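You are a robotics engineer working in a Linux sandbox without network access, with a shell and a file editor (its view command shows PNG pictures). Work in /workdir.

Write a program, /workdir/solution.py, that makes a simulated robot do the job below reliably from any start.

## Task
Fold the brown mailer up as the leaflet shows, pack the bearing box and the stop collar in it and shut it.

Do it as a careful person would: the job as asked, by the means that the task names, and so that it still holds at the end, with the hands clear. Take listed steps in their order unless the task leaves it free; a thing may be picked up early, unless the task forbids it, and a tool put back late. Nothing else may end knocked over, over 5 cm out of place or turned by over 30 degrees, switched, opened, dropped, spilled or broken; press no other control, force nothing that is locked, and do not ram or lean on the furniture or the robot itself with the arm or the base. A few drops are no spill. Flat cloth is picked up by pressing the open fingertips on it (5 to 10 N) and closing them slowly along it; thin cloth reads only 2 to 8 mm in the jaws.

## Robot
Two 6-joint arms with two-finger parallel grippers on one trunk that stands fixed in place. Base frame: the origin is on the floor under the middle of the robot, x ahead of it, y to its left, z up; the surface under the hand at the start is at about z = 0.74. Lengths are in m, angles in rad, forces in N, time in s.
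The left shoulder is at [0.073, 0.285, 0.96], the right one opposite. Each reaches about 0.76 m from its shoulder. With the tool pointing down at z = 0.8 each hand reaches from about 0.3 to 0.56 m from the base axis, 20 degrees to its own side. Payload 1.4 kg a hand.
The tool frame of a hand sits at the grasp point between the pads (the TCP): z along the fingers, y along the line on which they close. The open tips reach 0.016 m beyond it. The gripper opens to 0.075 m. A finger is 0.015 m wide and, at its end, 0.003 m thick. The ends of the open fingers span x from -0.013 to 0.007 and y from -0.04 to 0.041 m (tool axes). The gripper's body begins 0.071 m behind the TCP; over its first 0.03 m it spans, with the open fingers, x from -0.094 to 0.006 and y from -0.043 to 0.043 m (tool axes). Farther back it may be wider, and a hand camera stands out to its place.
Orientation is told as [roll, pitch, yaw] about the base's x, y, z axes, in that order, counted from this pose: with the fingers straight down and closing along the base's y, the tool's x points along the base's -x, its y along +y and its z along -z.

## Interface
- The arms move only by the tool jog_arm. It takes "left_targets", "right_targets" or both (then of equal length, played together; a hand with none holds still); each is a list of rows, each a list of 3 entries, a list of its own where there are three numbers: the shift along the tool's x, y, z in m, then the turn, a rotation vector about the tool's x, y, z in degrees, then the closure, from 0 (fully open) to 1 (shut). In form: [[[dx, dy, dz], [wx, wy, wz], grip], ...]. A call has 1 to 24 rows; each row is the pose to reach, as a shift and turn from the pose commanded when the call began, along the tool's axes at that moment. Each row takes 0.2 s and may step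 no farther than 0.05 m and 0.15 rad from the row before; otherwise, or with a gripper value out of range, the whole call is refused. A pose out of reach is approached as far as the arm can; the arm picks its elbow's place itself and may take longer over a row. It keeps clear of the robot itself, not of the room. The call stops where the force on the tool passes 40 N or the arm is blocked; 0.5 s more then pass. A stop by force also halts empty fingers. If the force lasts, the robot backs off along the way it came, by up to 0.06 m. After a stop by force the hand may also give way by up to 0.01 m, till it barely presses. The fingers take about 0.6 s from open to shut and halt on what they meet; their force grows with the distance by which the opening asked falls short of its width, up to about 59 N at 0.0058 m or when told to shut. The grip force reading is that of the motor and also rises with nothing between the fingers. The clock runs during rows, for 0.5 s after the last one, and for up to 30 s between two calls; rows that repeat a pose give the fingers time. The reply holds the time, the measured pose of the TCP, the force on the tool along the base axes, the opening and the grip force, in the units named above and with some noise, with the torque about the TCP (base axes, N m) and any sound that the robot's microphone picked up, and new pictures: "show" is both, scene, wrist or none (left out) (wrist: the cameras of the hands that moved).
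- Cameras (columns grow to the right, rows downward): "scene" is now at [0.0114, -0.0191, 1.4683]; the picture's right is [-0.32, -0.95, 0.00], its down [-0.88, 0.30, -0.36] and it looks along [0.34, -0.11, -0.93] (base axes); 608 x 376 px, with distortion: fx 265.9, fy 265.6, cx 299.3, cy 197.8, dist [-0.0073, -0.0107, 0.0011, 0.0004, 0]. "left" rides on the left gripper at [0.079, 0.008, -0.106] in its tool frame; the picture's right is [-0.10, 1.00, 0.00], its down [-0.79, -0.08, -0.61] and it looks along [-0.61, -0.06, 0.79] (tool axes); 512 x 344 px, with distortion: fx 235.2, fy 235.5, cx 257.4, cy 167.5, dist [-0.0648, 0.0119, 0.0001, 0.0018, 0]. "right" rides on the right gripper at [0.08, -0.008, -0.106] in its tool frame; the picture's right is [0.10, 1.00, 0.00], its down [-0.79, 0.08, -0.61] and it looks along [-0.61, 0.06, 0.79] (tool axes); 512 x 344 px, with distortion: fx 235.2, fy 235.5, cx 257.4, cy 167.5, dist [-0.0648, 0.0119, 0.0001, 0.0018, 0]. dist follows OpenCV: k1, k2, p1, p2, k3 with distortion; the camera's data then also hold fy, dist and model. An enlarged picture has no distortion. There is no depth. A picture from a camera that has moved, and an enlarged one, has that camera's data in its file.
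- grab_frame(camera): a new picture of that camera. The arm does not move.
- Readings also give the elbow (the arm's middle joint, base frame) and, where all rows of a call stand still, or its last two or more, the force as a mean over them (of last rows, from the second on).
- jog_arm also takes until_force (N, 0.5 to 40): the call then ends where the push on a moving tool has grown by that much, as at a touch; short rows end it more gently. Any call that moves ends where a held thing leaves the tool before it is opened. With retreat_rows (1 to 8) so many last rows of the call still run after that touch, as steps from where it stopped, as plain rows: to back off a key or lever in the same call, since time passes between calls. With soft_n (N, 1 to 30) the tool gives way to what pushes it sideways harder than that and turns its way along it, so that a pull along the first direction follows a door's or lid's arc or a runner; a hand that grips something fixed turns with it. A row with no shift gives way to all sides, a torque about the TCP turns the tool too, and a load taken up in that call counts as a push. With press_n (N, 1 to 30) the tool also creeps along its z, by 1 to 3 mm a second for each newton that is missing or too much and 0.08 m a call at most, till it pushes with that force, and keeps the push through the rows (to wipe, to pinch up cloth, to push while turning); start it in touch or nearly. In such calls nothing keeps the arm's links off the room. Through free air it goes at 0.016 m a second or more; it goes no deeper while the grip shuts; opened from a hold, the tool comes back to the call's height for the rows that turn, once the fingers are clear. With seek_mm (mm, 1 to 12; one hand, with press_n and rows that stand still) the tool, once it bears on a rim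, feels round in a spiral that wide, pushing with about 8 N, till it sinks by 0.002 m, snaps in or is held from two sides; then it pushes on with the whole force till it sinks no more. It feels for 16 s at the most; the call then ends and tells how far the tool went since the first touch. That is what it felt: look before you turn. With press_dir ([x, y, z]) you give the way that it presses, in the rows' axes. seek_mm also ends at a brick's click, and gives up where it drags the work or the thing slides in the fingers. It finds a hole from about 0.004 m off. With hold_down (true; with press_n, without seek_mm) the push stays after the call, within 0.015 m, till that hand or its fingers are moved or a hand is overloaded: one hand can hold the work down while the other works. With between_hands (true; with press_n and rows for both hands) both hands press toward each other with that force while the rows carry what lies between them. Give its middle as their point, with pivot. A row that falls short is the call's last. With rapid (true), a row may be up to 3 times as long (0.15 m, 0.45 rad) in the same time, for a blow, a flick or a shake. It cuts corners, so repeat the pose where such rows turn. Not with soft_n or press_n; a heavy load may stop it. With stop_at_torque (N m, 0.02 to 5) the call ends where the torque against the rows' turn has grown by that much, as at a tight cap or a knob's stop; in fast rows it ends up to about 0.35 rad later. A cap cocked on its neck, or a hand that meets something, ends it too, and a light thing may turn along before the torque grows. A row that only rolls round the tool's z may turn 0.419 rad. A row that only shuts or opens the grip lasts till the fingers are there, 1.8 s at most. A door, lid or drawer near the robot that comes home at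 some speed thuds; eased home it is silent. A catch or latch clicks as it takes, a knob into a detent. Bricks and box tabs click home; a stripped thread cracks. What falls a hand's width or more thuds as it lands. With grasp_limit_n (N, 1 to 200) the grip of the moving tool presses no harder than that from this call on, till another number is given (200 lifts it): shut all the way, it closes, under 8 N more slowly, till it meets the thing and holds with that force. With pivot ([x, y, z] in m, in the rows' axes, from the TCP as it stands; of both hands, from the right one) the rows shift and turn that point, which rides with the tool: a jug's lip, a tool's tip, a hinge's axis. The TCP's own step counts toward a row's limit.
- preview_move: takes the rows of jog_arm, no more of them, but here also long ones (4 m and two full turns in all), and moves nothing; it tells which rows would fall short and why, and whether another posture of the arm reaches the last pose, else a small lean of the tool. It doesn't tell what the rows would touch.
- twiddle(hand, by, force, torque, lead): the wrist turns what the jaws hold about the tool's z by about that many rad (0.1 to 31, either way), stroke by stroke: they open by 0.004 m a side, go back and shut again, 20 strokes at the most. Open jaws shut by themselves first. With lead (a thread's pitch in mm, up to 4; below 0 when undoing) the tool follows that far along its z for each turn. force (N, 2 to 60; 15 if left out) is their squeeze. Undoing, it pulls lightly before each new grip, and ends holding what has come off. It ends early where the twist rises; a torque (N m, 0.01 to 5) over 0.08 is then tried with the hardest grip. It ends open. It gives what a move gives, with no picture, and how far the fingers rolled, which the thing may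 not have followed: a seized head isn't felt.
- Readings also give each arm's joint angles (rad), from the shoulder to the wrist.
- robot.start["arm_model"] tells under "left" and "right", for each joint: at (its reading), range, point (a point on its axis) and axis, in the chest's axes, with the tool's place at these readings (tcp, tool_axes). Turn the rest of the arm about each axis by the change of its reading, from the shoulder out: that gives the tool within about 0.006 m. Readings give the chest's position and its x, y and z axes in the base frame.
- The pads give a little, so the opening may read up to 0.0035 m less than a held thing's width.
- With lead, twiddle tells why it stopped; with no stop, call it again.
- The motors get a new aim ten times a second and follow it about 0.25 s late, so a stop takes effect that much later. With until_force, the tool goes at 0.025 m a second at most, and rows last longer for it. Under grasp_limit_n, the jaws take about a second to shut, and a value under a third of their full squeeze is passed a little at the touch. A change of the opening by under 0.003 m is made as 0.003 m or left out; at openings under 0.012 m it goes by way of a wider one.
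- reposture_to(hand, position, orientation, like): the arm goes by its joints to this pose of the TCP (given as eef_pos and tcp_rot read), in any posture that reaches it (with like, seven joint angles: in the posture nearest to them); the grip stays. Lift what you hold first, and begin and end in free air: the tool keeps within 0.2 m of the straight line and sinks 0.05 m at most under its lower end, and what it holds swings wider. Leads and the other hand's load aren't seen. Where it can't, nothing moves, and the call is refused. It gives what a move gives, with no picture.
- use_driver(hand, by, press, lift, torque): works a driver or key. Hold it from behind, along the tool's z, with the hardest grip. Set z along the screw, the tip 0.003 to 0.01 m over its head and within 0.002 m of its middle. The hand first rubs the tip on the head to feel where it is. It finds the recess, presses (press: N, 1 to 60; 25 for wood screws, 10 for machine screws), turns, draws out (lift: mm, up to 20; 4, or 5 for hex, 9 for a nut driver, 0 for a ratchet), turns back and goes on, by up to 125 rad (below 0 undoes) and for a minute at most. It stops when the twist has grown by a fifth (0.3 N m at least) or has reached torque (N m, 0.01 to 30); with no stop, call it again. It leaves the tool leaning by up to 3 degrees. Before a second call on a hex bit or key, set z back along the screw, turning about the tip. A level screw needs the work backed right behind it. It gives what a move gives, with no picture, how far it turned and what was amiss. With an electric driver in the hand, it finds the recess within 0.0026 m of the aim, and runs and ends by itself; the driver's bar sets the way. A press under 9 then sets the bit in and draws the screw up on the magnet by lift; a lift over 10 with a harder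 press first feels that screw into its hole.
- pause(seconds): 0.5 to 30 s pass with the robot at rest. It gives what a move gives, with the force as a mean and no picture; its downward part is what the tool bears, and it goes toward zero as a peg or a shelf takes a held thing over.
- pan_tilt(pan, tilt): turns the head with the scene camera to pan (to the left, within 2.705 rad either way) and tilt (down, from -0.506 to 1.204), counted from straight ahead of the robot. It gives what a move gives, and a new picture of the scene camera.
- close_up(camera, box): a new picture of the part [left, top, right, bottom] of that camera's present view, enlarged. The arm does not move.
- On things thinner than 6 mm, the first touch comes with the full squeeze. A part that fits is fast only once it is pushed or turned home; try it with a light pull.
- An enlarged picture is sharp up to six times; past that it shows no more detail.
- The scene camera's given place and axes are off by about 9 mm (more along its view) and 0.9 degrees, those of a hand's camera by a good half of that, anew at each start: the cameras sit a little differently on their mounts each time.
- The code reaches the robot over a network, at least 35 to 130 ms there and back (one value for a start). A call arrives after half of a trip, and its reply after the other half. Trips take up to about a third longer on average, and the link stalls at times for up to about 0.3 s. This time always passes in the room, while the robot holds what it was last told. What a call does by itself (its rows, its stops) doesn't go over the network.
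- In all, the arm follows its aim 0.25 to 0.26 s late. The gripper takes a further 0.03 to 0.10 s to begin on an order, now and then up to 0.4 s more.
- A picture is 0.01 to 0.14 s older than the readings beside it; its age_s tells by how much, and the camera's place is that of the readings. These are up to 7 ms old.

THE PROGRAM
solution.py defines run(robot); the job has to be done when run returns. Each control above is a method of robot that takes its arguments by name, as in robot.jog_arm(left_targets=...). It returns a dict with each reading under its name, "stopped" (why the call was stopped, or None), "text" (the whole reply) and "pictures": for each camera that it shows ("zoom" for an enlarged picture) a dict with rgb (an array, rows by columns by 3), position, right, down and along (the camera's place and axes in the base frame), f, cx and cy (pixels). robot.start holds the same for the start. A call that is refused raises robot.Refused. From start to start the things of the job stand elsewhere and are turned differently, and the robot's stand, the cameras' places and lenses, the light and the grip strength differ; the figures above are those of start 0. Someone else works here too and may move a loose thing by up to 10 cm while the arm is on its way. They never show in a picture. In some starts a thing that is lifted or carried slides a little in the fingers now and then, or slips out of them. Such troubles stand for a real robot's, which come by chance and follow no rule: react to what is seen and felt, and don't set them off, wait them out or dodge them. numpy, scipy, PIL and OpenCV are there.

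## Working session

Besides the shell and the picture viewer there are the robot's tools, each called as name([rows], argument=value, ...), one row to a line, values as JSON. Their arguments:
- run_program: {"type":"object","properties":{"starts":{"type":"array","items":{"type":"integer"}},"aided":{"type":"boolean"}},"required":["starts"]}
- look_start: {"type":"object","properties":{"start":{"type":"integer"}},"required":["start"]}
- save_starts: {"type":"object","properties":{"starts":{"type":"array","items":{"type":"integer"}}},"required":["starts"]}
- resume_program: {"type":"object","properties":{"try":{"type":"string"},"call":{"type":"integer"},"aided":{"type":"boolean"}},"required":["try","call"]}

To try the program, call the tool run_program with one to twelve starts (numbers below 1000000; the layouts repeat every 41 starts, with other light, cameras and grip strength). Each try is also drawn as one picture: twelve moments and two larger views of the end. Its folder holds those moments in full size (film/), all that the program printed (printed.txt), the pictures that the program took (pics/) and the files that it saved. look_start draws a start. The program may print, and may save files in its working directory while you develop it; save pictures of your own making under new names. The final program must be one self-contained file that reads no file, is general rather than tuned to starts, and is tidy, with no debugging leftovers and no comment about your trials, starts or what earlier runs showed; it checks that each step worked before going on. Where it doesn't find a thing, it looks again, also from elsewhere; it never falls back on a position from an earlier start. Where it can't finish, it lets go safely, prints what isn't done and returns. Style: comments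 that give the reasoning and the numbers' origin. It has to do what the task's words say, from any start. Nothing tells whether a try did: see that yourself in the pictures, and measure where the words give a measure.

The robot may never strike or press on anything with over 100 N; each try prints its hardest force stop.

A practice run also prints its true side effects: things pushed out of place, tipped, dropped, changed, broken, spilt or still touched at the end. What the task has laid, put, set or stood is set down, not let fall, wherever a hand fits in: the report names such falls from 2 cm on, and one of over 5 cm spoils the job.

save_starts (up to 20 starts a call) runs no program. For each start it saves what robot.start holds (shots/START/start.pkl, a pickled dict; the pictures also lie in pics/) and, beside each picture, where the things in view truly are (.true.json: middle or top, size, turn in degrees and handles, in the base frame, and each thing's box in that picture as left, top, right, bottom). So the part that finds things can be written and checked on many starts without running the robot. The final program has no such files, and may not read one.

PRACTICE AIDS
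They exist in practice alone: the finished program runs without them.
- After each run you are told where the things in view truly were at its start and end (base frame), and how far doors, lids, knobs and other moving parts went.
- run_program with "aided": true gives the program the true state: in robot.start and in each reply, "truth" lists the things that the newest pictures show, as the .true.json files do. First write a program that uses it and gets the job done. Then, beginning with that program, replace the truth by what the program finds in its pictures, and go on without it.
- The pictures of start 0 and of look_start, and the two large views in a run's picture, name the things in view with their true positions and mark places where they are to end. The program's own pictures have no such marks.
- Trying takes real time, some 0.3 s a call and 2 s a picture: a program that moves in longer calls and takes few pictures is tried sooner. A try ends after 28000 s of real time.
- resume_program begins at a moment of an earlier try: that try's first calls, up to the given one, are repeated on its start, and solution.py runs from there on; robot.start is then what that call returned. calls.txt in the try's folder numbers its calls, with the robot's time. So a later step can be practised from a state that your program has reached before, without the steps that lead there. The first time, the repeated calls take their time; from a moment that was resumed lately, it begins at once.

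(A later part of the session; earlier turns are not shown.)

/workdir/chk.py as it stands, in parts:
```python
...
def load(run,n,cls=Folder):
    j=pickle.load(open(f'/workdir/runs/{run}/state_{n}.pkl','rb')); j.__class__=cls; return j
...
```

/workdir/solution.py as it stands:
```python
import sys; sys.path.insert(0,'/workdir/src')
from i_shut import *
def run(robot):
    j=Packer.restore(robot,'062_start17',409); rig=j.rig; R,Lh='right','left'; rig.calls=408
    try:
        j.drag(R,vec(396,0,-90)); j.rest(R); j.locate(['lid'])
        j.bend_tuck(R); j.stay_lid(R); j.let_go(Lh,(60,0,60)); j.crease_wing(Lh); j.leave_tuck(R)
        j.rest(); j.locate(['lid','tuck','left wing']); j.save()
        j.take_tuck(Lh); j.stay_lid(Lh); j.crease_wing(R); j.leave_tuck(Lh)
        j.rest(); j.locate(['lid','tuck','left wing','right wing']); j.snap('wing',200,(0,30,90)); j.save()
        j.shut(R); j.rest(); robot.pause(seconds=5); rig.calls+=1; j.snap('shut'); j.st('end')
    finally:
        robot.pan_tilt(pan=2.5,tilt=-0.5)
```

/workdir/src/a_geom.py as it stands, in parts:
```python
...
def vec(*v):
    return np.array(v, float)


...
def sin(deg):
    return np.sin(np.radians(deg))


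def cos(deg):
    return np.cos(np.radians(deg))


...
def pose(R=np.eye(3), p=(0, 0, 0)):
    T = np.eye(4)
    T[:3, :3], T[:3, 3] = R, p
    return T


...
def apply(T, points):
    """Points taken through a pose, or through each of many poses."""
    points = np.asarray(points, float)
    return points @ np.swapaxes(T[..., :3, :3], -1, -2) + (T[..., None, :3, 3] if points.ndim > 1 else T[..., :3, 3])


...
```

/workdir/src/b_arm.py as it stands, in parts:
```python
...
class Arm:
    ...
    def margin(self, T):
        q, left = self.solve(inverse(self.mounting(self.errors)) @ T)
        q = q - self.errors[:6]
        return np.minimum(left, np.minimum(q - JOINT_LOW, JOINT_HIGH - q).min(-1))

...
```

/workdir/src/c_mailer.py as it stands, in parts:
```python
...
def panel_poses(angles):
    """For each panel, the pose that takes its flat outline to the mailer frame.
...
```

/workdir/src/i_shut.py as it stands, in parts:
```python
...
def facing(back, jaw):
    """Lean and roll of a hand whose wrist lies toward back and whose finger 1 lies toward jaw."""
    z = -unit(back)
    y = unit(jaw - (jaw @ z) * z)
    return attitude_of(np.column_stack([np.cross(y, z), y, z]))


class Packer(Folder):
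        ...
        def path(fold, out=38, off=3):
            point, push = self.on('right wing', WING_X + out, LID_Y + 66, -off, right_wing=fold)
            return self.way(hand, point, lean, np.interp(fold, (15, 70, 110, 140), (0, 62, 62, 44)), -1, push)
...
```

```bash
cd /workdir && cat src/g_job.py src/c_mailer.py
```

```text
from f_rig import *  #DEV


# ---------------------------------------------------------------- the job

class Job:
    def __init__(self, robot):
        self.rig = Rig(robot)
        self.place, self.angles = None, {}
        self.items = goods()

    def rest(self, *hands, out=300):
        self.rig.go({hand: Way.at((0, 0, AHEAD), (-out * SIDE[hand], 340, 210), (0, 0, 0), OPENING) for hand in hands or SIDE})
        for hand in sorted(self.rig.unsure & set(hands or SIDE)):
            self.rig.confirm(hand)

    def stand_aside(self):
        self.rig.go({hand: [Way.at((0, 0, AHEAD), (-420 * s, 340, 215), (0, -10, 0), OPENING),
                            Way.at((0, 0, AHEAD), (-600 * s, 240, 220), (20 * s, -10, 40 * s), OPENING)]
                     for hand, s in SIDE.items()})

    def see(self, item, picture, around=None):
        """Looks for the item in a picture and notes its place; tells whether it was found."""
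        spot = item.spot(picture, self.rig.bench, around)
        if spot is not None and picture is self.rig.overview:
            picture = self.rig.close_up(block((-65, 65), (-65, 65), (0,)) + (*spot, TABLE))
        place = None if spot is None else item.fit(picture, spot)
        if place is not None:
            item.place = place
        return place is not None

    def grasps(self, item, place, pitches):
        """Ways to hold the item at place, the jaws level and square to its sides: (roll, pitch, way)."""
        turns = np.arange(0, 360, 15) if item.round else np.arange(0, 360, 90) + place[2] - AHEAD
        return [(roll, pitch, Way.at((*place[:2], AHEAD), (0, 0, 4 + 6 * abs(sin(pitch))),
                                     (pitch * sin(roll), -pitch * cos(roll), roll), OPENING))
                for roll in wrap(turns) for pitch in pitches]

    def pick(self, item, hand, pitches):
        rig = self.rig
        for _ in range(6):
            def merit(grasp):
                roll, pitch, way = grasp
                return min(rig.room_along(hand, [way, way.raised(30), way.raised(70)]), 40) - 0.2 * abs(pitch) - 0.05 * abs(roll)
            aimed = item.place
            roll, pitch, way = max(self.grasps(item, aimed, pitches), key=merit)
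            way = way.but(way.point - 8 * way.pose[:3, 2] / way.pose[2, 2] * (1, 1, 0))
            log('grasp', roll, pitch, merit((roll, pitch, way)))
            rig.go({hand: way.raised(60)}, settle=1)
            if not self.see(item, rig.hand_picture(hand), aimed):
                raise Failed('item')
            change = item.place - aimed
            if np.linalg.norm(change[:2]) > 15 or (not item.round and abs((change[2] + 45) % 90 - 45) > 6):
                continue
            way = way.but(way.point + (*change[:2], 0))
            rig.go({hand: [way.raised(30), way]}, step=15, settle=1)
            self.st('down', hand)
            rig.gripping.add(hand)
            rig.go({hand: way}, settle=4, grasp_limit_n=item.squeeze)
            self.st('grip', hand)
            if abs(rig.width(hand) - item.width + 1.5) < 4:
                return roll, pitch, way
            self.release(hand)
        raise Failed('pick')

    def release(self, hand, width=OPENING, rise=60):
        rig = self.rig
        rig.gripping.discard(hand)
        way = rig.way[hand].but(width=width)
        rig.go({hand: [way] * 3 + [way.raised(rise)]}, step=20, grasp_limit_n=200)

    def park(self, item, hand, spot):
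        rig = self.rig
        roll, pitch, way = self.pick(item, hand, (-20, 0, 20))
        goal = way.but(way.point + (*(spot - item.place[:2]), 0))
        rig.go({hand: [way.raised(14), goal.raised(14)]}, step=20)
        self.st('carried', hand)
        rig.go({hand: goal.raised(-2)}, step=8, settle=1)
        self.st('set', hand)
        self.release(hand)
        self.see(item, rig.hand_picture(hand), spot)

    def find_mailer(self):
        rig = self.rig
        self.rest(out=420)
        picture = rig.scene_picture()
        place, share = match_blank(picture, vec(400, -50), 300, np.arange(-180, 180, 4))
        log('blank', place, share)
        self.place = place

    def calibrate(self, leans):
        rig, calibration = self.rig, self.rig.calibration
        calibration.places.append(self.place)
        calibration.add(rig.close_up(np.vstack(footprint(self.place, {}))))
        spots = apply(on_table(self.place), [(0, y, 0) for y in range(0, 161, 20)])
        for hand in SIDE:
            s = -SIDE[hand]
            for (lean_x, lean_y, roll), height in leans:
                lean = (s * lean_x, lean_y, s * roll)
                sight = attitude(*lean) @ (-73, 0, 122)
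                ways = [Way.at((*spot[:2], AHEAD), height * sight / sight[2], lean, OPENING) for spot in spots]
                ways = [way for way in ways if rig.room(hand, way.pose) > 12]
                if ways:
                    rig.go({hand: min(ways, key=lambda way: abs(way.point[0] - 400))}, settle=2)
                    calibration.add(rig.hand_picture(hand))
            self.rest(hand)
        self.place = calibration.places[-1]
        rig.overview.pose = calibration.camera(rig.overview)
        log('calibrated', calibration.cost, self.place, *('\n' + str(a.errors.round(1)) for a in rig.arms.values()))

    def locate(self, names=(), spread=15, angle_spread=20):
        rig = self.rig
        picture = rig.close_up(np.vstack(footprint(self.place, self.angles)))
        camera = inverse(picture.pose)

        def model(x):
            frame = camera @ on_table(x[:3])
            return [{n: frame @ T for n, T in panel_poses({**self.angles, **dict(zip(names, x[3:]))}).items()}]
        fit = EdgeFit([picture], model, np.r_[self.place, [self.angles.get(n, 0) for n in names]],
                      [spread, spread, spread / 3] + [angle_spread] * len(names), (20, 14, 9, 5, 3, 2))
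        log('locate', fit.x.round(1), 'moved', (fit.x[:3] - self.place).round(1), fit.count(), round(fit.share(), 2), self.true())
        if fit.share() < 0.25:
            raise Missed('the mailer is not where it was')
        self.place = fit.x[:3]
        self.angles.update(zip(names, fit.x[3:]))

    def way(self, hand, point, lean, width=0, finger=0, force=(0, 0, 0)):
        """A waypoint in the mailer frame, written for the right hand and mirrored for the left."""
        s = -SIDE[hand]
        flip = vec(s, 1, 1)
        return Way.at(self.place, flip * point, vec(s, 1, s) * lean, width, s * finger, flip * force)

    def tip(self, hand):
        """Where the hand's point is, in the coordinates of way()."""
        return apply(inverse(on_table(self.place)), self.rig.point(hand)) * (-SIDE[hand], 1, 1)

    def touch(self, hand, way, height=70):
        """Comes down on a waypoint. Joint friction keeps the hand up to 5 mm above its aim."""
        self.rig.go({hand: [way.raised(height), way.raised(12)]})
        self.rig.go({hand: way.raised(-7)}, step=7, settle=1)

    def hold(self, hand, spot, lean=(25, 0, 90), width=OPENING, force=20, height=70):
        way = self.way(hand, (*spot, CARD), lean, width)
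        self.touch(hand, way, height)
        self.rig.go({hand: self.rig.here(hand, force * unit(0.6 * way.pose[:3, 2] - UP))}, step=14, settle=1)
        self.st('hold', hand)

    def let_go(self, hand, shift=(0, 0, 60)):
        here = self.rig.here(hand)
        shift = turn(2, self.place[2]) @ (vec(-SIDE[hand], 1, 1) * shift)
        self.rig.go({hand: [here, here.but(here.point + shift)]}, step=25)

    def peel(self, hand, edge, heading, to, lean=0, opening=OPENING):
        rig, edge, out = self.rig, vec(*edge, 0), vec(cos(heading), sin(heading), 0)
        inner = -1 if heading < -45 else 1
        level = rot(lean * out) @ attitude(0, 0, heading + 90 * (1 - inner))
        middle = edge + (4 - opening / 2) * out + (CARD / 2 + 6 * abs(sin(lean))) * UP
        down = self.way(hand, middle, attitude_of(rot(-2.5 * np.cross(out, UP)) @ level), opening)
        side = -SIDE[hand] * inner
        hinge, press = np.cross(-side * down.pose[:3, 1], UP), unit(0.4 * down.pose[:3, 2] - UP)
        self.touch(hand, down)
        self.cop('touch', hand)
        for _ in range(2):
            rig.go({hand: rig.here(hand, 26 * press, side * opening / 4)}, step=14, settle=2)
            self.cop('down', hand)
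        rig.gripping.add(hand)
        rig.go({hand: rig.way[hand].but(width=opening - 4)}, settle=4, grasp_limit_n=9)
        self.cop('closed', hand)
        width = rig.width(hand)
        pivot = Way.of(rig.tool(hand), width, side * width / 2)
        rig.play([{hand: pivot.turned(tilt * hinge).but(force=(26 - 4 * tilt / to) * press)}
                  for tilt in (-1, -0.5, 0, 0.5, 1, 1.5, 2, 3, *np.linspace(4, to, 10))])
        self.cop('tilted', hand)
        held = rig.width(hand) > opening - 19
        rig.gripping.discard(hand)
        rig.play([{hand: rig.way[hand].but(force=force * press, width=opening)} for force in (20, 16, 12, 8, 4)], grasp_limit_n=200)
        rig.go({hand: [rig.here(hand).raised(8), down.raised(60)]}, step=25)
        return held

    def slide(self, goal, corners, squeeze=3):
        rig, place = self.rig, self.place
        change = vec(*(goal[:2] - place[:2]), wrap(goal[2] - place[2]))

        def tip(hand, share, back, z, push=0, down=0, drag=0):
            spot, inward = vec(*corners[hand][:2], 0), vec(cos(corners[hand][2]), sin(corners[hand][2]), 0)
            here, ahead = on_table(place + share * change), on_table(place + (share + 0.01) * change)
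            force = push * here[:3, :3] @ unit(sum(vec(*c[:2], 0) for c in corners.values()) - 2 * spot)
            force += drag * unit(apply(ahead, spot) - apply(here, spot)) - down * UP
            return self.upright(hand, apply(here, spot - back * inward + z * UP)).but(force=force)
        rig.go({h: [tip(h, 0, 14, 60), tip(h, 0, 14, 10)] for h in SIDE})
        rig.go({h: [tip(h, 0, 14, -1, 0, 2), tip(h, 0, 0, -1, squeeze + 1, 2)] for h in SIDE}, step=7, settle=1)
        self.st('in')
        rig.go({h: [tip(h, k, 0, -1, squeeze, 2, 2.2) for k in np.linspace(0, 1, 6)[1:]] for h in SIDE}, step=12, settle=2)
        self.place = np.array(goal, float)
        self.st('slid')
        rig.go({h: [tip(h, 1, 0, 0), tip(h, 1, 10, 8), tip(h, 1, 14, 60)] for h in SIDE}, step=20)

    @staticmethod
    def upright(hand, point):
        """A shut hand at a point of the bench, leaning just a little for reach or off the shelf."""
        away = point[:2] - (60, 300 * SIDE[hand])
        lean = np.interp(np.linalg.norm(away), (400, 500), (0, -12)) * unit(away) + (np.interp(point[0], (200, 260), (12, 0)), 0)
        return Way(np.r_[point, 0, 0, 0, -lean[1], lean[0], -60 * SIDE[hand] + 0.4 * angle(away[1], away[0]), 0, 0])

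    def snap(self, tag, half=170, centre=(0, 0, 40)):  #DEV
        p = self.rig.close_up(apply(on_table(self.place), block((-half, half), (-half * .6, half * .6), (0,)) + centre))  #DEV
        cv2.imwrite(f'{self.rig.calls:03d}_{tag}.png', p.rgb[..., ::-1].astype(np.uint8))  #DEV
    #DEV<
    def peek(self,hand,tag,k=1,half=22):
        rig=self.rig; c=Picture(rig.robot.start['pictures'][hand]) if False else None
        T=rig.way[hand].offset*(1,k,1); a=rig.arms[hand]; s=-SIDE[hand]
        R=np.column_stack([(0.1*s,1,0),(-.79,.08*s,-.61),(-.61,.06*s,.79)]); q=R.T@(T+(3,0,0)-vec(79.5,-8*s,-106)); u=vec(257,167)+235*q[:2]/q[2]
        r=rig.call('close_up',camera=hand,box=[int(u[0]-half*1.5),int(u[1]-half),int(u[0]+half*1.5),int(u[1]+half)])
        cv2.imwrite(f'{rig.calls:03d}_{tag}.png',r['pictures']['zoom']['rgb'][...,::-1])
    def true(self):
        T=self.rig.truth; ab=lambda n:''.join(w[0] for w in n.split()).upper() if ' ' in n else n
        if 'brown mailer' not in T: return ''
        m=T['brown mailer']
        return '| '+' '.join(f"{ab(n)}={T[n]['now']:.0f}" for n in sorted(self.rig.fresh) if 'now' in T[n] and abs(T[n]['now'])>0.6)+f" M{[round(1000*c) for c in m['centre']]} {m['yaw']}"+(f" tilt {m['tilt']}" if m['tilt'] else '')
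    def cop(self,tag,hand):
        rig=self.rig; T=rig.tool(hand); F=T[:3,:3].T@rig.load(hand); M=T[:3,:3].T@np.array(rig.reply[hand+'_moment'])*1000; G=inverse(on_table(self.place))@T; w=rig.width(hand)
        log(rig.calls,tag,'cop %.0f'%((M[0]+16*F[1])/F[2]) if abs(F[2])>2 else '','F',F.round(1),'tips',*(apply(G,(0,k*w/2,16)).round(1) for k in (1,-1)),'w%.1f'%w,'g',rig.reply[hand+'_gripper_force'],self.true())
    def st(self,tag,*hands):
        rig=self.rig; F=inverse(on_table(self.place))
        log(rig.calls,f"{rig.reply['t']:.0f}s",tag,*(f"{h[0]} {apply(F,rig.point(h)).round(1)} e{(F[:3,:3]@(rig.point(h)-rig.way[h].point)).round(0)} F{(F[:3,:3]@rig.load(h)).round(1)} w{rig.width(h):.1f}" for h in hands or SIDE),self.true())
    def save(self,tag=''):
        r=self.rig.robot; self.rig.robot=None; rep=self.rig.reply; self.rig.reply={k:v for k,v in rep.items() if k!='pictures'}
        pickle.dump(self,open(f'state_{self.rig.calls}.pkl','wb')); self.rig.robot=r; log('SAVED',self.rig.calls,tag)
    @classmethod
    def restore(cls,robot,run,n):
        j=pickle.load(open(f'/workdir/runs/{run}/state_{n}.pkl','rb')); j.__class__=cls; j.rig.robot=robot; j.rig.clicks=0; j.rig.unsure=getattr(j.rig,'unsure',set()); j.rig.gripping=getattr(j.rig,'gripping',set()); j.items=getattr(j,'items',goods()); j.rig.bench=getattr(j.rig,'bench',None); return j
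    #DEV>
from b_arm import *  #DEV


# ---------------------------------------------------------------- the mailer

def arc(x, y, radius, start, end, count):
    return [(x + radius * cos(a), y + radius * sin(a)) for a in np.linspace(start, end, count)]


def mirrored(half):
    return half + [(-x, y) for x, y in half[::-1]]


# The die cut, measured in enlarged pictures of the flat blank. The mailer frame has its
# origin under the middle of the base, x to the right, y toward the lid and z up.
CARD = 3.0
WALL_Y = 56.5       # creases of the front and back wall
WALL = 63.0         # height of all walls
EAR_X, EAR = 90.0, 51.0
SIDE_X = 93.3       # crease of an outer side wall
INNER_X, INNER = 163.0, 60.0
LID_Y, WING_X, TUCK_Y = 119.5, 82.0, 229.2


def cut_panels():
    """name: (parent, point on its crease, direction in which it lies from there, outline)"""
    panels = {
        'base': (None, (0, 0), (0, 0), mirrored([(SIDE_X, -WALL_Y), (SIDE_X, WALL_Y)])),
        'front': ('base', (0, -WALL_Y), (0, -1),
                  mirrored([(EAR_X, -WALL_Y), (EAR_X, -119)] + arc(0, -119, 11, 0, 75, 4))),
        'back': ('base', (0, WALL_Y), (0, 1), mirrored([(EAR_X, WALL_Y), (EAR_X, LID_Y)])),
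        'lid': ('back', (0, LID_Y), (0, 1), mirrored([(WING_X, LID_Y), (WING_X, TUCK_Y)])),
        'tuck': ('lid', (0, TUCK_Y), (0, 1), mirrored([(76.5, TUCK_Y)] + arc(56.5, 266, 20, 0, 90, 5)))}
    ear = [(90, 59.5), (137, 59.5), (141, 63), (141, 103), (117, 116.5), (90, 117.5)]
    inner = [(163, 53.5), (223, 50.5), (223, 40), (226, 38), (226, 20), (223, 18)]
    for s, side in ((1, 'right '), (-1, 'left ')):
        for name, parent, x, outline in (
                ('back ear', 'back', EAR_X, ear),
                ('front ear', 'front', EAR_X, [(x, -y) for x, y in ear]),
                ('outer', 'base', SIDE_X, [(93.3, -57.5), (156.3, -57.5), (156.3, 57.5), (93.3, 57.5)]),
                ('top', side + 'outer', SIDE_X + WALL, [(156.3, -57.5), (163, -57.5), (163, 57.5), (156.3, 57.5)]),
                ('inner', side + 'top', INNER_X, inner + [(x, -y) for x, y in inner[::-1]]),
                ('wing', 'lid', WING_X, [(82, 123), (90, 123), (106, 130), (122, 144), (131, 157), (134.5, 168),
                                         (134.5, 205), (82, 222.5)])):
            panels[side + name] = (parent, (s * x, 0), (s, 0), [(s * x, y) for x, y in outline])
    return panels


PANELS = cut_panels()


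def panel_poses(angles):
    """For each panel, the pose that takes its flat outline to the mailer frame.

    The creases lie in the middle of the card, which is z = 0 of the flat outline."""
    poses = {}
    for name, (parent, crease, way, _) in PANELS.items():
        if parent is None:
            poses[name] = pose(p=CARD / 2 * UP)
            continue
        fold, crease = angles.get(name, 0), vec(*crease, 0)
        R = turn(1, -fold * way[0]) if way[0] else turn(0, fold * way[1])
        poses[name] = poses[parent] @ pose(R, crease - R @ crease)
    return poses


def edge_samples(outline, step=7):
    """Points along an outline, with the outward normal at each."""
    corners = np.array(outline, float)
    following = np.roll(corners, -1, 0)
    hand = np.sign(np.sum(corners[:, 0] * following[:, 1] - corners[:, 1] * following[:, 0]))
    points, normals = [], []
    for a, b in zip(corners, following):
        count = int(round(np.linalg.norm(b - a) / step))
        along = unit(b - a)
        points += [(*(a + (b - a) * (i + 0.5) / count), 0) for i in range(count)]
        normals += [(hand * along[1], -hand * along[0], 0)] * count
    return np.array(points), np.array(normals)


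def dense_outline(outline, step=25):
    """The outline in short pieces, which stay straight enough under a lens's distortion."""
    corners = [vec(x, y, 0) for x, y in outline]
    return np.vstack([np.linspace(a, b, int(np.linalg.norm(b - a) / step) + 1, endpoint=False)
                      for a, b in zip(corners, corners[1:] + corners[:1])])


EDGES = {name: edge_samples(panel[3]) for name, panel in PANELS.items()}
RINGS = {name: dense_outline(panel[3]) for name, panel in PANELS.items()}
```

```bash
cd /workdir && cat src/h_fold.py; cat chk.py | head -80; cat dry.py | head -80
```

```text
from g_job import *  #DEV


def between(value, knots, *columns):
    return vec(*(np.interp(value, knots, column) for column in columns))


class Folder(Job):
    def on(self, name, x, y, z=0, **angles):
        """A point of a panel's flat outline in the mailer frame, and the way that folds the panel."""
        T = panel_poses({**self.angles, **{n.replace('_', ' '): a for n, a in angles.items()}})[name]
        return apply(T, (x, y, z)), T[:3, 2]

    def bend(self, hand, path, start, end, force, most, stride=14):
        rig, angles = self.rig, np.arange(start - 20, end + 20.0)
        track, reached = np.array([path(a).point for a in angles]), start
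        for _ in range(30):
            way = path(min(reached + stride, end + 4))
            rig.go({hand: way.but(force=force * way.force)}, step=14, settle=1)
            tip = rig.point(hand)
            reached = angles[np.linalg.norm(track - tip, axis=1).argmin()]
            self.st(f'bend {reached:.0f} f{force:.1f}', hand)
            force = max(force + 0.14 * (way.point - tip) @ way.force, 0)
            if reached >= end - 3 or force > most:
                break
        return reached

    def ease(self, hand, path, start, end):
        self.rig.go({hand: [path(a).but(force=0) for a in np.linspace(start, end, 7)[1:]]}, step=14)

    def crease(self, hand, s):
        rig, force, first = self.rig, 7, None
        for _ in range(10):
            _, y, z = self.tip(hand)
            fold = angle(z, s * y - WALL_Y)
            push = turn(2, self.place[2]) @ unit(vec(0, -s * sin(fold), cos(fold)) - 0.5 * UP)
            rig.go({hand: rig.here(hand, force * push)}, step=6, settle=2)
            _, y, z = self.tip(hand)
            fold = angle(z, s * y - WALL_Y)
            first = first or fold
            self.st(f'crease {force:.0f} {fold:.1f} {fold + (141 - first) / 2:.1f}', hand)
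            if fold + (141 - first) / 2 > 156:
                break
            force = min(max(force + 2, 9 - rig.load(hand) @ push) if fold < first + 9 else force + 2, 36)
        return push

    def behind_lid(self, hand, lid=4):
        def path(fold):
            x, y, *lean, drag = between(
                fold + lid - 4, (0, 15, 35, 60, 80, 100, 112, 124, 135, 137),
                (68, 68, 68, 68, 68, 68, 64, 54, 42, 42), (186, 186, 186, 186, 186, 186, 186, 150, 106, 106),
                (60, 70, 72, 68, 58, 46, 40, 30, 24, 24), (-10, -10, -10, 0, 8, 14, 10, 12, 16, 16),
                (0, 0, 0, 0, 0, 0, 10, 35, 62, 62), (0, 0, 0, 0.4, 0.4, 0.4, 0.6, 0.6, 0.6, 0))
            point, push = self.on('lid', x, y, -4, back=fold, lid=lid)
            return self.way(hand, point, lean, 0, 0, unit(push - drag * vec(0, cos(fold), sin(fold))))
        return path

    def lift_back(self, hand):
        rig, other, path = self.rig, OTHER[hand], self.behind_lid(hand)
        self.peel(hand, (134.5, 186), 0, 32, 25)
        rig.go({hand: self.way(hand, (160, 186, 70), (50, -10, 0))})
        self.hold(other, (20, -14), (30, -16, 90), 0, 24)
        rig.go({hand: [self.way(hand, (x, 186, z), (lean, -10, 0), 0, 0, (-push, 0, 0.7 * push)) for x, z, lean, push in
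                       ((150, 20, 55, 0), (145, 2, 55, 0), (118, 2, 55, 0), (92, 3, 57, 1.5), (66, 8, 60, 2))]}, step=15)
        self.st('under', hand)
        reached = self.bend(hand, path, 8, 100, 2, 6)
        self.ease(hand, path, reached, 34)
        self.let_go(other, (130, -20, 110))
        self.let_go(hand, (110, 0, 10))
        self.angles.update({'back': 50, hand + ' wing': 20})

    def astride_front(self, hand, x):
        def path(fold):
            lean = np.interp(fold, (20, 60, 110, 160), (28, 32, 25, 15))
            edge, push = self.on('front', x, -119, -CARD / 2, front=fold)
            along = vec(0, sin(lean), -cos(lean)) if fold < 90 - lean else vec(0, cos(fold), -sin(fold))
            width = np.interp(fold, (90, 120), (50, 30))
            return self.way(hand, edge + 11 * along, (np.interp(fold, (10, 50), (5, 18)), -lean, 90), width, 1, push)
        return path

    def lift_front(self, hand):
        rig, other, path = self.rig, OTHER[hand], self.astride_front(hand, 55)
        self.peel(hand, (55, -119), -90, 33, -18)
        rig.go({hand: self.way(hand, (55, -135, 70), (5, -28, 90), 50, 1)})
        self.hold(other, (55, -2), (28, 0, 90), 55, 28)
        rig.go({hand: [self.way(hand, p, (5, -28, 90), 50, 1) for p in ((55, -130, 3), (55, -116, 3))]}, step=25)
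        self.st('under', hand)
        reached = self.bend(hand, path, 8, 76, 3, 9)
        self.ease(hand, path, reached, 20)
        self.let_go(other, (110, 0, 90))
        self.let_go(hand, (0, -20, 70))
        self.angles['front'] = 35

    def fold_back(self, hand):
        rig, other, path = self.rig, OTHER[hand], self.behind_lid(hand)
        self.hold(other, (168, 0), (40, 0, 90), OPENING, 30)
        rig.go({hand: [self.way(hand, (180, 40, 110), (40, -10, 40)), self.way(hand, (160, 165, 70), (66, -25, 0)),
                       path(36).but(force=0)]})
        self.angles['back'] = 0  #DEV
        self.bend(hand, path, 44, 134, 0.5, 6, 12)
        self.crease(hand, 1)
        rig.go({hand: rig.here(hand, -20 * UP)}, step=12, settle=1)
        self.st('pinned', hand)

        def under_tuck(fold, x=58):
            point, closing = self.on('tuck', x, 255, 16, back=161, lid=-fold)
            return self.way(other, point, between(fold, (15, 58), (70, 64), (-13, -38), (0, -35)), 0, 0, -closing)
        self.let_go(other, (20, 0, 45))
        self.st('let go', hand)
        rig.go({other: [under_tuck(-3, 170).but(force=0), under_tuck(-3).but(force=0)]})
        self.st('under')
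        reached = self.bend(other, under_tuck, -3, 60, 1.5, 7)
        self.st('opened')
        self.ease(other, under_tuck, reached, 15)
        self.let_go(other, (110, -10, 10))
        self.hold(other, (168, 0), (40, 0, 90), OPENING, 30, height=90)
        rig.go({hand: rig.here(hand, -4 * UP)}, step=8)
        self.angles['lid'] = -25
        self.ease(hand, self.behind_lid(hand, -26), 152, 82)
        self.let_go(hand, (100, -5, 10))
        self.let_go(other, (30, -10, 60))
        self.angles.update({'back': 92, 'left back ear': -38, 'right back ear': -38})

    def fold_front(self, hand):
        rig, other, path = self.rig, OTHER[hand], self.astride_front(hand, -35)
        self.hold(other, (168, 0), (40, 0, 90), OPENING, 30, height=90)
        rig.go({hand: [path(20).but(force=0).raised(70), path(20).but(force=0)]}, step=25)
        self.bend(hand, path, 30, 138, 1, 8)
        push = self.crease(hand, -1)
        rig.go({hand: rig.here(hand, 5 * push)}, step=8)
        self.ease(hand, path, 136, 78)
        self.let_go(hand)
        self.let_go(other)
        self.angles.update({'front': 92, 'left front ear': -38, 'right front ear': -38})

    def ear(self, hand, wall):
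        s, knots = (-1 if wall == 'front' else 1), (0, 30, 60, 90, 120, 145, 165)
        leans = (((53, 48, 42, 40, 38, 35, 35), (-22, -26, -24, -12, -3, 4, 6), (-25, -35, -50, -65, -72, -75, -75)) if s < 0 else
                 ((58, 58, 57, 50, 40, 30, 22), (-12, -12, -13, -20, -30, -37, -39), (-12, -10, -15, -30, -45, -58, -68)))

        def path(fold, x=130, z=-4):
            point, push = self.on(f'right {wall} ear', x, 72 * s, z, **{f'right_{wall}_ear': fold})
            return self.way(hand, point, between(fold, knots, *leans), 0, 0, push)
        self.rig.go({hand: [self.way(hand, point, between(0, knots, *leans)) 
                            for point in ((205, 40 * s, 45), (180, 118 * s, 22), (110, 118 * s, 17))]})
        self.rig.go({hand: [path(-62, 122).but(force=0), path(-15).but(force=path(-15).force)]}, step=15)
        self.st('behind', hand)
        reached = self.bend(hand, path, -15, 155, 1.5, 5, stride=24)
        self.ease(hand, path, reached, 75)
        self.rig.go({hand: [path(75, 135, -16).but(force=0), path(75, 135, -30).but(force=0).raised(70)]}, step=25)
        self.angles[f'{hand} {wall} ear'] = 85
        self.st('free', hand)

    def astride(self, hand, point, tilt, lean, width, force=(0, 0, 0)):
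        """The jaws across a side wall, tilted outward and leant toward the front; point is the inner tip."""
        return self.way(hand, point, attitude_of(turn(1, tilt) @ turn(0, lean) @ attitude(0, 0, 0)), width, 1, force)

    def raising(self, hand):
        def path(fold):
            curl, tilt, depth, lean, width = between(fold, (0, 20, 45, 95), (10, 24, 24, 24), (52, 52, 50, 42), (8, 10, 13, 22),
                                                     (8, 12, 18, 20), (0, 0, 0, 56))
            edge, push = self.on('right inner', 223, -8, -CARD / 2 - 2, right_outer=fold, right_top=curl / 3, right_inner=2 * curl / 3)
            slope = max(fold + curl, 90 - tilt)
            return self.astride(hand, edge - depth * vec(cos(slope), 0, sin(slope)), tilt, lean, width, push)
        return path

    def rolling(self, hand):
        def path(curl):
            outer, inner, tilt, y, lean, back = between(
                curl, (25, 60, 90, 120, 150, 180), (96, 98, 92, 90, 90, 90), (16, 38, 52, 66, 78, 90), (42, 36, 25, 14, 5, 0),
                (-8, -14, -20, -20, -20, -20), (20, 23, 26, 26, 26, 26), (108, 100, 96, 96, 95.5, 95))
            point, push = self.on('right inner', 201, y, -CARD / 2 - 1, right_outer=outer, right_top=curl - inner, right_inner=inner)
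            return self.astride(hand, point, tilt, lean, min((back - point[0]) / cos(tilt), OPENING), push)
        return path

    def roll_side(self, hand):
        rig, other = self.rig, OTHER[hand]
        self.peel(hand, (226, -28), 0, 32, 24, 66)
        outside = self.astride(hand, (238, -8, 2), 52, 8, 0)
        rig.go({hand: outside.raised(60)})
        self.hold(other, (35, 6), (26, -6, 88), 0, 22, height=100)
        rig.go({hand: [outside.raised(15), outside, self.astride(hand, (211, -8, 2), 52, 8, 0)]}, step=20)
        self.st('under', hand)
        self.bend(hand, self.raising(hand), 0, 95, 1.2, 5)
        self.bend(hand, self.rolling(hand), 25, 128, 1.5, 9)
        rig.go({hand: [self.astride(hand, (66, -18, 30), 5, 24, 31, (1.5, 0, -2)),
                       self.astride(hand, (68, -16, 9), 0, 22, 30, (1.5, 0, -2))]}, step=8, settle=1)
        self.st('low', hand)
        rig.gripping.add(hand)
        rig.clicks = 0
        for squeeze in (30, 45):
            rig.go({hand: self.astride(hand, (84.5, -16, 10), 0, 22, 10)}, step=6, settle=5, grasp_limit_n=squeeze)
            self.st(f'shut {squeeze}', hand)
            if rig.width(hand) < 11.5:
                break

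    def seat(self, hand):
        rig = self.rig

        def across(z):
            return self.way(hand, (90, -16, z), attitude_of(turn(0, 22) @ attitude(0, 0, 0)), 14)
        rig.gripping.discard(hand)
        rig.go({hand: across(10)}, settle=3)
        rig.go({hand: across(22)}, settle=1, step=10)
        rig.gripping.add(hand)
        rig.go({hand: across(22)}, settle=5, grasp_limit_n=6)
        press = unit(0.6 * rig.way[hand].pose[:3, 2] - UP)
        for force in (8, 14, 20):
            if not rig.clicks:
                rig.go({hand: rig.here(hand, force * press, 0)}, step=6, settle=2)
                self.st(f'push {force} clicks {rig.clicks}', hand)
        here = rig.here(hand)
        rig.go({hand: here}, step=6)
        rig.gripping.discard(hand)
        rig.go({hand: here.but(width=30)}, settle=2, grasp_limit_n=200)
        self.let_go(hand, (0, -30, 90))
        self.let_go(OTHER[hand], (20, -10, 100))
        rig.go({OTHER[hand]: self.way(OTHER[hand], (200, -40, 150), (10, 0, 60))})
        self.touch(hand, self.way(hand, (89, -10, 67), (0, -8, 90)), 35)
        rig.go({hand: rig.here(hand, -25 * UP)}, step=8, settle=2)
        self.st(f'top clicks {rig.clicks}', hand)
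        self.let_go(hand)
        self.angles.update({f'{hand} {name}': 90 for name in ('outer', 'top', 'inner', 'back ear', 'front ear')}, back=88, front=88)

    def ears(self, hand):
        self.hold(OTHER[hand], (176, -10), (36, 0, 90), 72, 31, height=60)
        self.ear(hand, 'back')
        self.ear(hand, 'front')
        self.let_go(OTHER[hand], (50, 0, 80))
"""offline: clearance of a hand (Way) from the card, table, shelf, joint limits"""
import sys; sys.path.insert(0,'/workdir/src'); sys.path.insert(0,'/workdir')
from plan import *
from h_fold import *
import pickle
def load(run,n,cls=Folder):
    j=pickle.load(open(f'/workdir/runs/{run}/state_{n}.pkl','rb')); j.__class__=cls; return j
def ab(n): return ''.join(w[0] for w in n.split()).upper() if ' ' in n else n
def motor(j,hand,way):
    a=j.rig.arms[hand]; T,P,ax=a.chain(a.solve(way.pose)[0])
    return np.array([P[4]-t*ax[4] for t in (0,25,50,72)]+[P[3]+t*ax[3] for t in (-15,15)]+[(P[3]+P[4])/2,P[3]+.15*(P[2]-P[3])])
def clear(j,hand,way,A,t0=12,skip=(),other=None,top=3):
    F=inverse(on_table(j.place)); H=apply(F@way.pose,handpts(int(round(way.width)))); tip=apply(F,way.point)
    t=np.linalg.norm(H-tip,axis=1); out=[]; tree=cKDTree(H[t>t0]); tt=t[t>t0]
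    for n,T in panel_poses(A).items():
        if n in skip: continue
        d,i=tree.query(apply(T,FILL[n][::2]),distance_upper_bound=40); k=d.argmin()
        if np.isfinite(d[k]): out.append((d[k]-1.5,f'{ab(n)}={d[k]-1.5:.0f}@{tt[i[k]]:.0f}'))
    M=apply(F,motor(j,hand,way)); mm=min((np.linalg.norm(apply(T,FILL[n][::9])[:,None]-M,axis=-1).min()-36,n) for n,T in panel_poses(A).items())
    if mm[0]<40: out.append((mm[0],f'm:{ab(mm[1])}={mm[0]:.0f}'))
    W=apply(way.pose,handpts(int(round(way.width))))
    sh=np.linalg.norm(np.maximum(np.maximum(SHELF.min(0)-W,W-SHELF.max(0)),0),axis=1).min()
    s=' '.join(o[1] for o in sorted(out)[:top])+f' | tab={H[t>50,2].min():.0f} ik={j.rig.arms[hand].margin(way.pose):.0f}'+(f' shelf={sh:.0f}' if sh<40 else '')
    if other is not None:
        s+=f' hands={cKDTree(apply(other.pose,handpts(int(round(other.width))))).query(W)[0].min():.0f}'
    return f'{tip.round().astype(int)} {attitude_of(F[:3,:3]@way.pose[:3,:3]).round().astype(int)} '+s
_T={}
def gap(j,hand,way,As,t0=20,skip=('base',),other=None,detail=False):
    """least clearance of hand, motor from the card in all states As, table, shelf, 3*IK margin"""
    key=repr((As,skip))
    if key not in _T: _T[key]=cKDTree(np.vstack([apply(T,FILL[n][::3]) for A in As for n,T in panel_poses(A).items() if n not in skip]))
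    F=inverse(on_table(j.place)); W=apply(way.pose,handpts(int(round(way.width/5)*5))[::2]); H=apply(F,W); t=np.linalg.norm(W-way.point,axis=1)
    d={'card':_T[key].query(H[t>t0],distance_upper_bound=50)[0].min()-1.5,'motor':_T[key].query(apply(F,motor(j,hand,way)))[0].min()-33,'tab':H[t>50,2].min(),
       'shelf':np.linalg.norm(np.maximum(np.maximum(SHELF.min(0)-W,W-SHELF.max(0)),0),axis=1).min()-10,'ik':3*j.rig.arms[hand].margin(way.pose)}
    if other is not None: d['hands']=other.query(W,distance_upper_bound=60)[0].min()-10
    return {k:round(min(v,99)) for k,v in d.items()} if detail else min(d.values())
def body(j,hand,ways):
    return cKDTree(np.vstack([apply(w.pose,handpts(int(round(w.width/5)*5))[::2]) for w in ways]))
#!/usr/bin/env python3
"""dry.py [start]: runs solution.py on a kinematic fake robot (no pictures) to catch errors, REACH and NEAR."""
import sys,os,pickle,runpy; sys.path.insert(0,'/workdir/src'); os.makedirs('/tmp/dry',exist_ok=True)
import dev; dev.ECHO=True
from g_job import *
import g_job,f_rig
class Fake:
    Refused=Exception
    def __init__(s,start): s.start=start; s.r=dict(start); s.arms={h:Arm(h) for h in SIDE}; s.T={h:s.arms[h].chain(s.arms[h].joints(start))[0] for h in SIDE}
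    def jog_arm(s,**k):
        r=dict(s.r,stopped=None,text='',truth=[])
        for h in SIDE:
            rows=k.get(h+'_targets')
            if not rows: continue
            assert len(rows)<=24; prev=np.eye(4)
            for sh,w,g in rows:
                N=nudge(np.r_[1000*np.array(sh),w]); d=as_nudge(inverse(prev)@N); assert np.linalg.norm(d[:3])<=50 and np.linalg.norm(d[3:])<=8.59,d; prev=N
            s.T[h]=s.T[h]@N; q=s.arms[h].solve(s.T[h])[0]; k_=-SIDE[h]
            r[h+'_joint angles']=np.radians([k_*q[0],q[1],0,q[2],q[3],k_*q[4]+90,k_*q[5]]); r[h+'_grip_width']=.075*(1-g) if g<1 else getattr(s,'held',0)
            r[h+'_contact_force']=r[h+'_mean force']=[0,0,0]
        r['t']=s.r['t']+.2*len(rows or k.get('left_targets'))+.7; s.r=r; return r
    def pause(s,**k): return s.r
    reposture_to=pause
    def pan_tilt(s,**k): return s.r
st=pickle.load(open(f'/workdir/shots/{sys.argv[1] if len(sys.argv)>1 else 17}/start.pkl','rb')); fake=Fake(st)
old=Job.restore.__func__
def restore(cls,robot,run,n):
    j=old(cls,robot,run,n); robot.r=dict(j.rig.reply); robot.T=dict(j.rig.commanded); return j
Job.restore=classmethod(restore)
for n in ('cop','snap','peek','st','save','locate'): setattr(Job,n,lambda *a,**k:None)
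Job.dry=True; Fake.held=0.07; Rig.tool=lambda s,h:s.way[h].pose
from chk import motor,FILL,handpts,cKDTree,ab
oldcheck=Rig.check; JOB=[]
def check(rig,rows):
    oldcheck(rig,rows); j=JOB[0] if JOB else None
    if j is None or j.angles.get('back',0)<30 or os.environ.get('NOLID'): return
    F=on_table(j.place); PP=panel_poses(j.angles); P=np.vstack([apply(F@PP[n],FILL[n][::5]) for n in ('lid','tuck','left wing','right wing')]); tree=cKDTree(P); out={}
    for r in rows:
        for h,w in r.items():
            if w.force.any() and np.linalg.norm(tree.query(w.point)[0])<50: continue
            H=apply(w.pose,handpts(int(round(w.width/5)*5))); H=H[np.linalg.norm(H-w.point,axis=1)>40]
            for k,v in (('hand '+h,tree.query(H[::2],distance_upper_bound=40)[0].min()),('motor '+h,tree.query(motor(j,h,w))[0].min()-36)): out[k]=min(out.get(k,99),v)
    bad={k:round(v) for k,v in out.items() if v<12}
    if bad: print('LID',rig.calls+1,bad,[f.name+':'+str(f.lineno) for f in traceback.extract_stack() if 'src/h_' in f.filename or 'solution' in f.filename][-2:])
import traceback; Rig.check=check; r0=Job.restore.__func__
Job.restore=classmethod(lambda c,*a:(JOB.append(r0(c,*a)),JOB[0])[1])
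os.chdir('/tmp/dry'); runpy.run_path('/workdir/solution.py')['run'](fake); print('dry ok, t=%.0f'%fake.r['t'])
```

```bash
cd /workdir
cat > /tmp/t1.py <<'E'
import sys; sys.path.insert(0,'/workdir')
from chk import *
from i_shut import *
j=load('062_start17',409,Packer); j.place=vec(400,0,-90); print(j.angles)
for lid in (-28,-15):
  for x in (30,-20):
    for psi in (20,35,50,65):
        out=[]
        for fold in (0,15,30,45):
            T=panel_poses({**j.angles,'lid':lid,'tuck':fold})['tuck']
            lean=facing(T[:3,:3]@(sin(psi),cos(psi),0),T[:3,2])
            w=j.way('right',apply(T,(x,TUCK_Y+20,0)),lean,10)
            w2=w.but(w.point-60*w.pose[:3,2])
            out.append('%4.0f/%3.0f'%(j.rig.arms['right'].margin(w.pose),j.rig.arms['right'].margin(w2.pose)))
        print(lid,x,psi,*out)
E
python3 /tmp/t1.py; sed -n 1,125p src/b_arm.py
```

```text
{'back': 88, 'right wing': 21, 'front': 88, 'lid': -20.823640391047586, 'left back ear': 90, 'right back ear': 90, 'left front ear': 90, 'right front ear': 90, 'left outer': 90, 'left top': 90, 'left inner': 90, 'right outer': 90, 'right top': 90, 'right inner': 90}
-28 30 20 -131/-165  -81/-106  -32/-46   30/ 21
-28 30 35 -103/-130  -55/-74    8/-18   44/ 35
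-28 30 50  -71/-93  -27/-43   31/ 18   46/ 43
-28 30 65  -34/-55   20/ -4   26/ 23   30/ 26
-28 -20 20 -149/-182  -99/-123  -49/-62   14/ 10
-28 -20 35 -115/-141  -67/-84  -20/-28   37/ 35
-28 -20 50  -77/-97  -34/-46   24/ 20   49/ 46
-28 -20 65  -31/-50   19/  6   29/ 26   34/ 30
-15 30 20  -74/-100  -26/-43   28/ 18   54/ 46
-15 30 35  -47/-68   13/ -6   42/ 32   56/ 53
-15 30 50  -18/-35   31/ 17   46/ 43   52/ 48
-15 30 65   22/  2   26/ 23   30/ 26   34/ 28
-15 -20 20  -92/-117  -44/-59   18/ 11   50/ 43
-15 -20 35  -59/-77   -7/-24   40/ 33   60/ 59
-15 -20 50  -25/-38   30/ 22   49/ 46   56/ 53
-15 -20 65   24/ 18   29/ 25   34/ 30   39/ 34
from a_geom import *  #DEV


# ---------------------------------------------------------------- the arms

# Link lengths and joint ranges are those of robot.start["arm_model"].
JOINT_AXES = (2, 1, 1, 1, 0, 2)
LINKS = np.array([(20, 0, 0), (0, 0, 264), (-60, 0, 245), (0, 0, 74), (0, 0, 0), (44, 0, 166.3)])
JOINT_LOW = vec(-148, -88, 2, -88, -88, -118)
JOINT_HIGH = vec(148, 118, 175, 88, 88, 118)
TOOL_DOWN = np.diag([-1.0, 1.0, -1.0])     # roll, pitch and yaw count from here
OPENING = 75.0
TIP = 16.0                                 # the fingertips lie this far beyond the TCP

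# Give of the joints in rad per N m, measured by pressing on the bench: the motors'
# springs, which the readings show, and the gears behind them, which they do not.
MOTOR_GIVE = 1 / vec(80, 80, 80, 10, 10, 10)
GEAR_GIVE = vec(0.0005, 0.0005, 0.002, 0.01, 0.015, 0.02)

# What is calibrated for an arm, with its usual value and spread: six joint zeros,
# shift and tilt of the shoulder, shift and tilt of the hand camera on its mount.
ARM_USUAL = np.r_[np.zeros(6), 0, 0, -4, 0, -1.1, 0, np.zeros(6)]
ARM_SPREAD = vec(1.2, 1.2, 1.7, 2.3, 1.7, 1.5, 9, 4, 5, 0.3, 0.6, 0.3, 4, 4, 4, 0.4, 0.4, 0.4)


class Arm:
    """Kinematics of one arm, and the link between its readings and its true pose."""

    def __init__(self, name):
        self.name = name
        self.shoulder = vec(60, 300 * SIDE[name], 960)
        self.errors = ARM_USUAL.copy()

    def joints(self, reply):
        """The six real joints out of the seven that are read, the same way round on both arms."""
        j, s = np.degrees(reply[self.name + '_joint angles']), -SIDE[self.name]
        return vec(s * j[0], j[1], j[3], j[4], s * (j[5] - 90), s * j[6])

    def chain(self, q):
        """Tool pose, and a point on each joint's axis with that axis."""
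        p, R, points, axes = self.shoulder, np.eye(3), [], []
        for axis, joint, link in zip(JOINT_AXES, q, LINKS):
            points.append(p)
            axes.append(R[:, axis])
            R = R @ turn(axis, joint)
            p = p + R @ link
        return pose(R, p), np.array(points), np.array(axes)

    def solve(self, T):
        """Joint angles for tool poses (one or many), and the degrees left to the nearest limit."""
        R = T[..., :3, :3]
        x, y, z = np.moveaxis(T[..., :3, 3] - R @ LINKS[5] - self.shoulder, -1, 0)
        swing = angle(y, x)
        c, s = cos(swing)[..., None], sin(swing)[..., None]
        ahead, aside = c * R[..., 0, :] + s * R[..., 1, :], c * R[..., 1, :] - s * R[..., 0, :]
        pitch = angle(ahead[..., 2], R[..., 2, 2]) % 360
        out = np.hypot(x, y) - LINKS[0, 0] - LINKS[3, 2] * sin(pitch)
        up = z - LINKS[3, 2] * cos(pitch)
        a, b = LINKS[1, 2], np.linalg.norm(LINKS[2])
        stretch = (out ** 2 + up ** 2 - a ** 2 - b ** 2) / (2 * a * b)
        bend = np.degrees(np.arccos(np.clip(stretch, -1, 1)))
        lean = angle(out, up) - angle(b * sin(bend), a + b * cos(bend))
        elbow = bend + angle(-LINKS[2, 0], LINKS[2, 2])
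        q = np.stack([swing, lean, elbow, wrap(pitch - lean - elbow),
                      np.degrees(np.arcsin(np.clip(-aside[..., 2], -1, 1))), angle(aside[..., 0], aside[..., 1])], -1)
        straight = bend - 15 - 100 * np.maximum(abs(stretch) - 1, 0)    # a straight elbow is a limit too
        return q, np.minimum(np.minimum(q - JOINT_LOW, JOINT_HIGH - q).min(-1), straight)

    def mounting(self, errors):
        return pose(p=self.shoulder) @ nudge(errors[6:12]) @ pose(p=-self.shoulder)

    def torques(self, q, point, force):
        _, points, axes = self.chain(q)
        return np.cross(axes, point - points) @ force / 1000

    def true_pose(self, q, errors=None, load=None, at=TIP * UP):
        """Where the tool truly is at the readings q, with the force load on its point at."""
        errors = self.errors if errors is None else errors
        if load is not None:
            q = q + np.degrees(GEAR_GIVE * self.torques(q, apply(self.chain(q)[0], at), load))
        return self.mounting(errors) @ self.chain(q + errors[:6])[0]

    def margin(self, T):
        q, left = self.solve(inverse(self.mounting(self.errors)) @ T)
        q = q - self.errors[:6]
        return np.minimum(left, np.minimum(q - JOINT_LOW, JOINT_HIGH - q).min(-1))

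    def aim(self, T, point=None, force=None):
        """The pose to command so that the tool truly stands at T and pushes with force at point."""
        q = self.solve(inverse(self.mounting(self.errors)) @ T)[0]
        if force is not None:
            q = q + np.degrees((MOTOR_GIVE + GEAR_GIVE) * self.torques(q, point, force))
        return self.chain(q - self.errors[:6])[0]

    def solids(self, q, width):
        """Hand and links as convex point sets in the base frame, a little oversize."""
        T, points, _ = self.chain(q + self.errors[:6])
        parts = [apply(T, part) for part in hand_solids(width)]
        for a, b, r in ((1, 2, 55), (2, 3, 50), (3, 4, 42)):
            cube = block((-r, r), (-r, r), (-r, r))
            parts.append(np.vstack([points[a] + cube, points[b] + cube]))
        return [apply(self.mounting(self.errors), part) for part in parts]


def hand_solids(width):
    """Fingers, rail, body and camera in tool axes, measured in pictures of the hand."""
    parts = []
    for s in (1, -1):
        # sections of a finger: height, its back edge and its thickness; the front edge is straight
        cuts = [block((back, 6), (s * width / 2, s * (width / 2 + thick)), (z,))
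                for z, back, thick in ((16, -6, 2.5), (0, -21, 5.5), (-14, -32, 7.5), (-50, -62, 26), (-64, -94, 26))]
        parts += [np.vstack(pair) for pair in zip(cuts, cuts[1:])]
    return parts + [block((-94, 6), (-46, 46), (-87, -62)), block((-74, -14), (-30, 30), (-190, -87)),
                    block((-14, 70), (-12, 12), (-133, -113)), block((62, 100), (-25, 25), (-135, -95))]


@lru_cache
def hand_points(width):
    """Corners of the hand's parts and of the wrist, and points between them, for clearance tests."""
    solids = hand_solids(width)
    parts = [solids[3], *solids[7:], block((-42, 42), (-42, 42), (-42, 42)) - LINKS[5]]
    return np.unique(np.vstack([((part[:, None] + part[None]) / 2).reshape(-1, 3) for part in parts]), axis=0)


SHELF = block((-200, 168), (-450, 450), (895, 922))     # the plate that carries the arms
```

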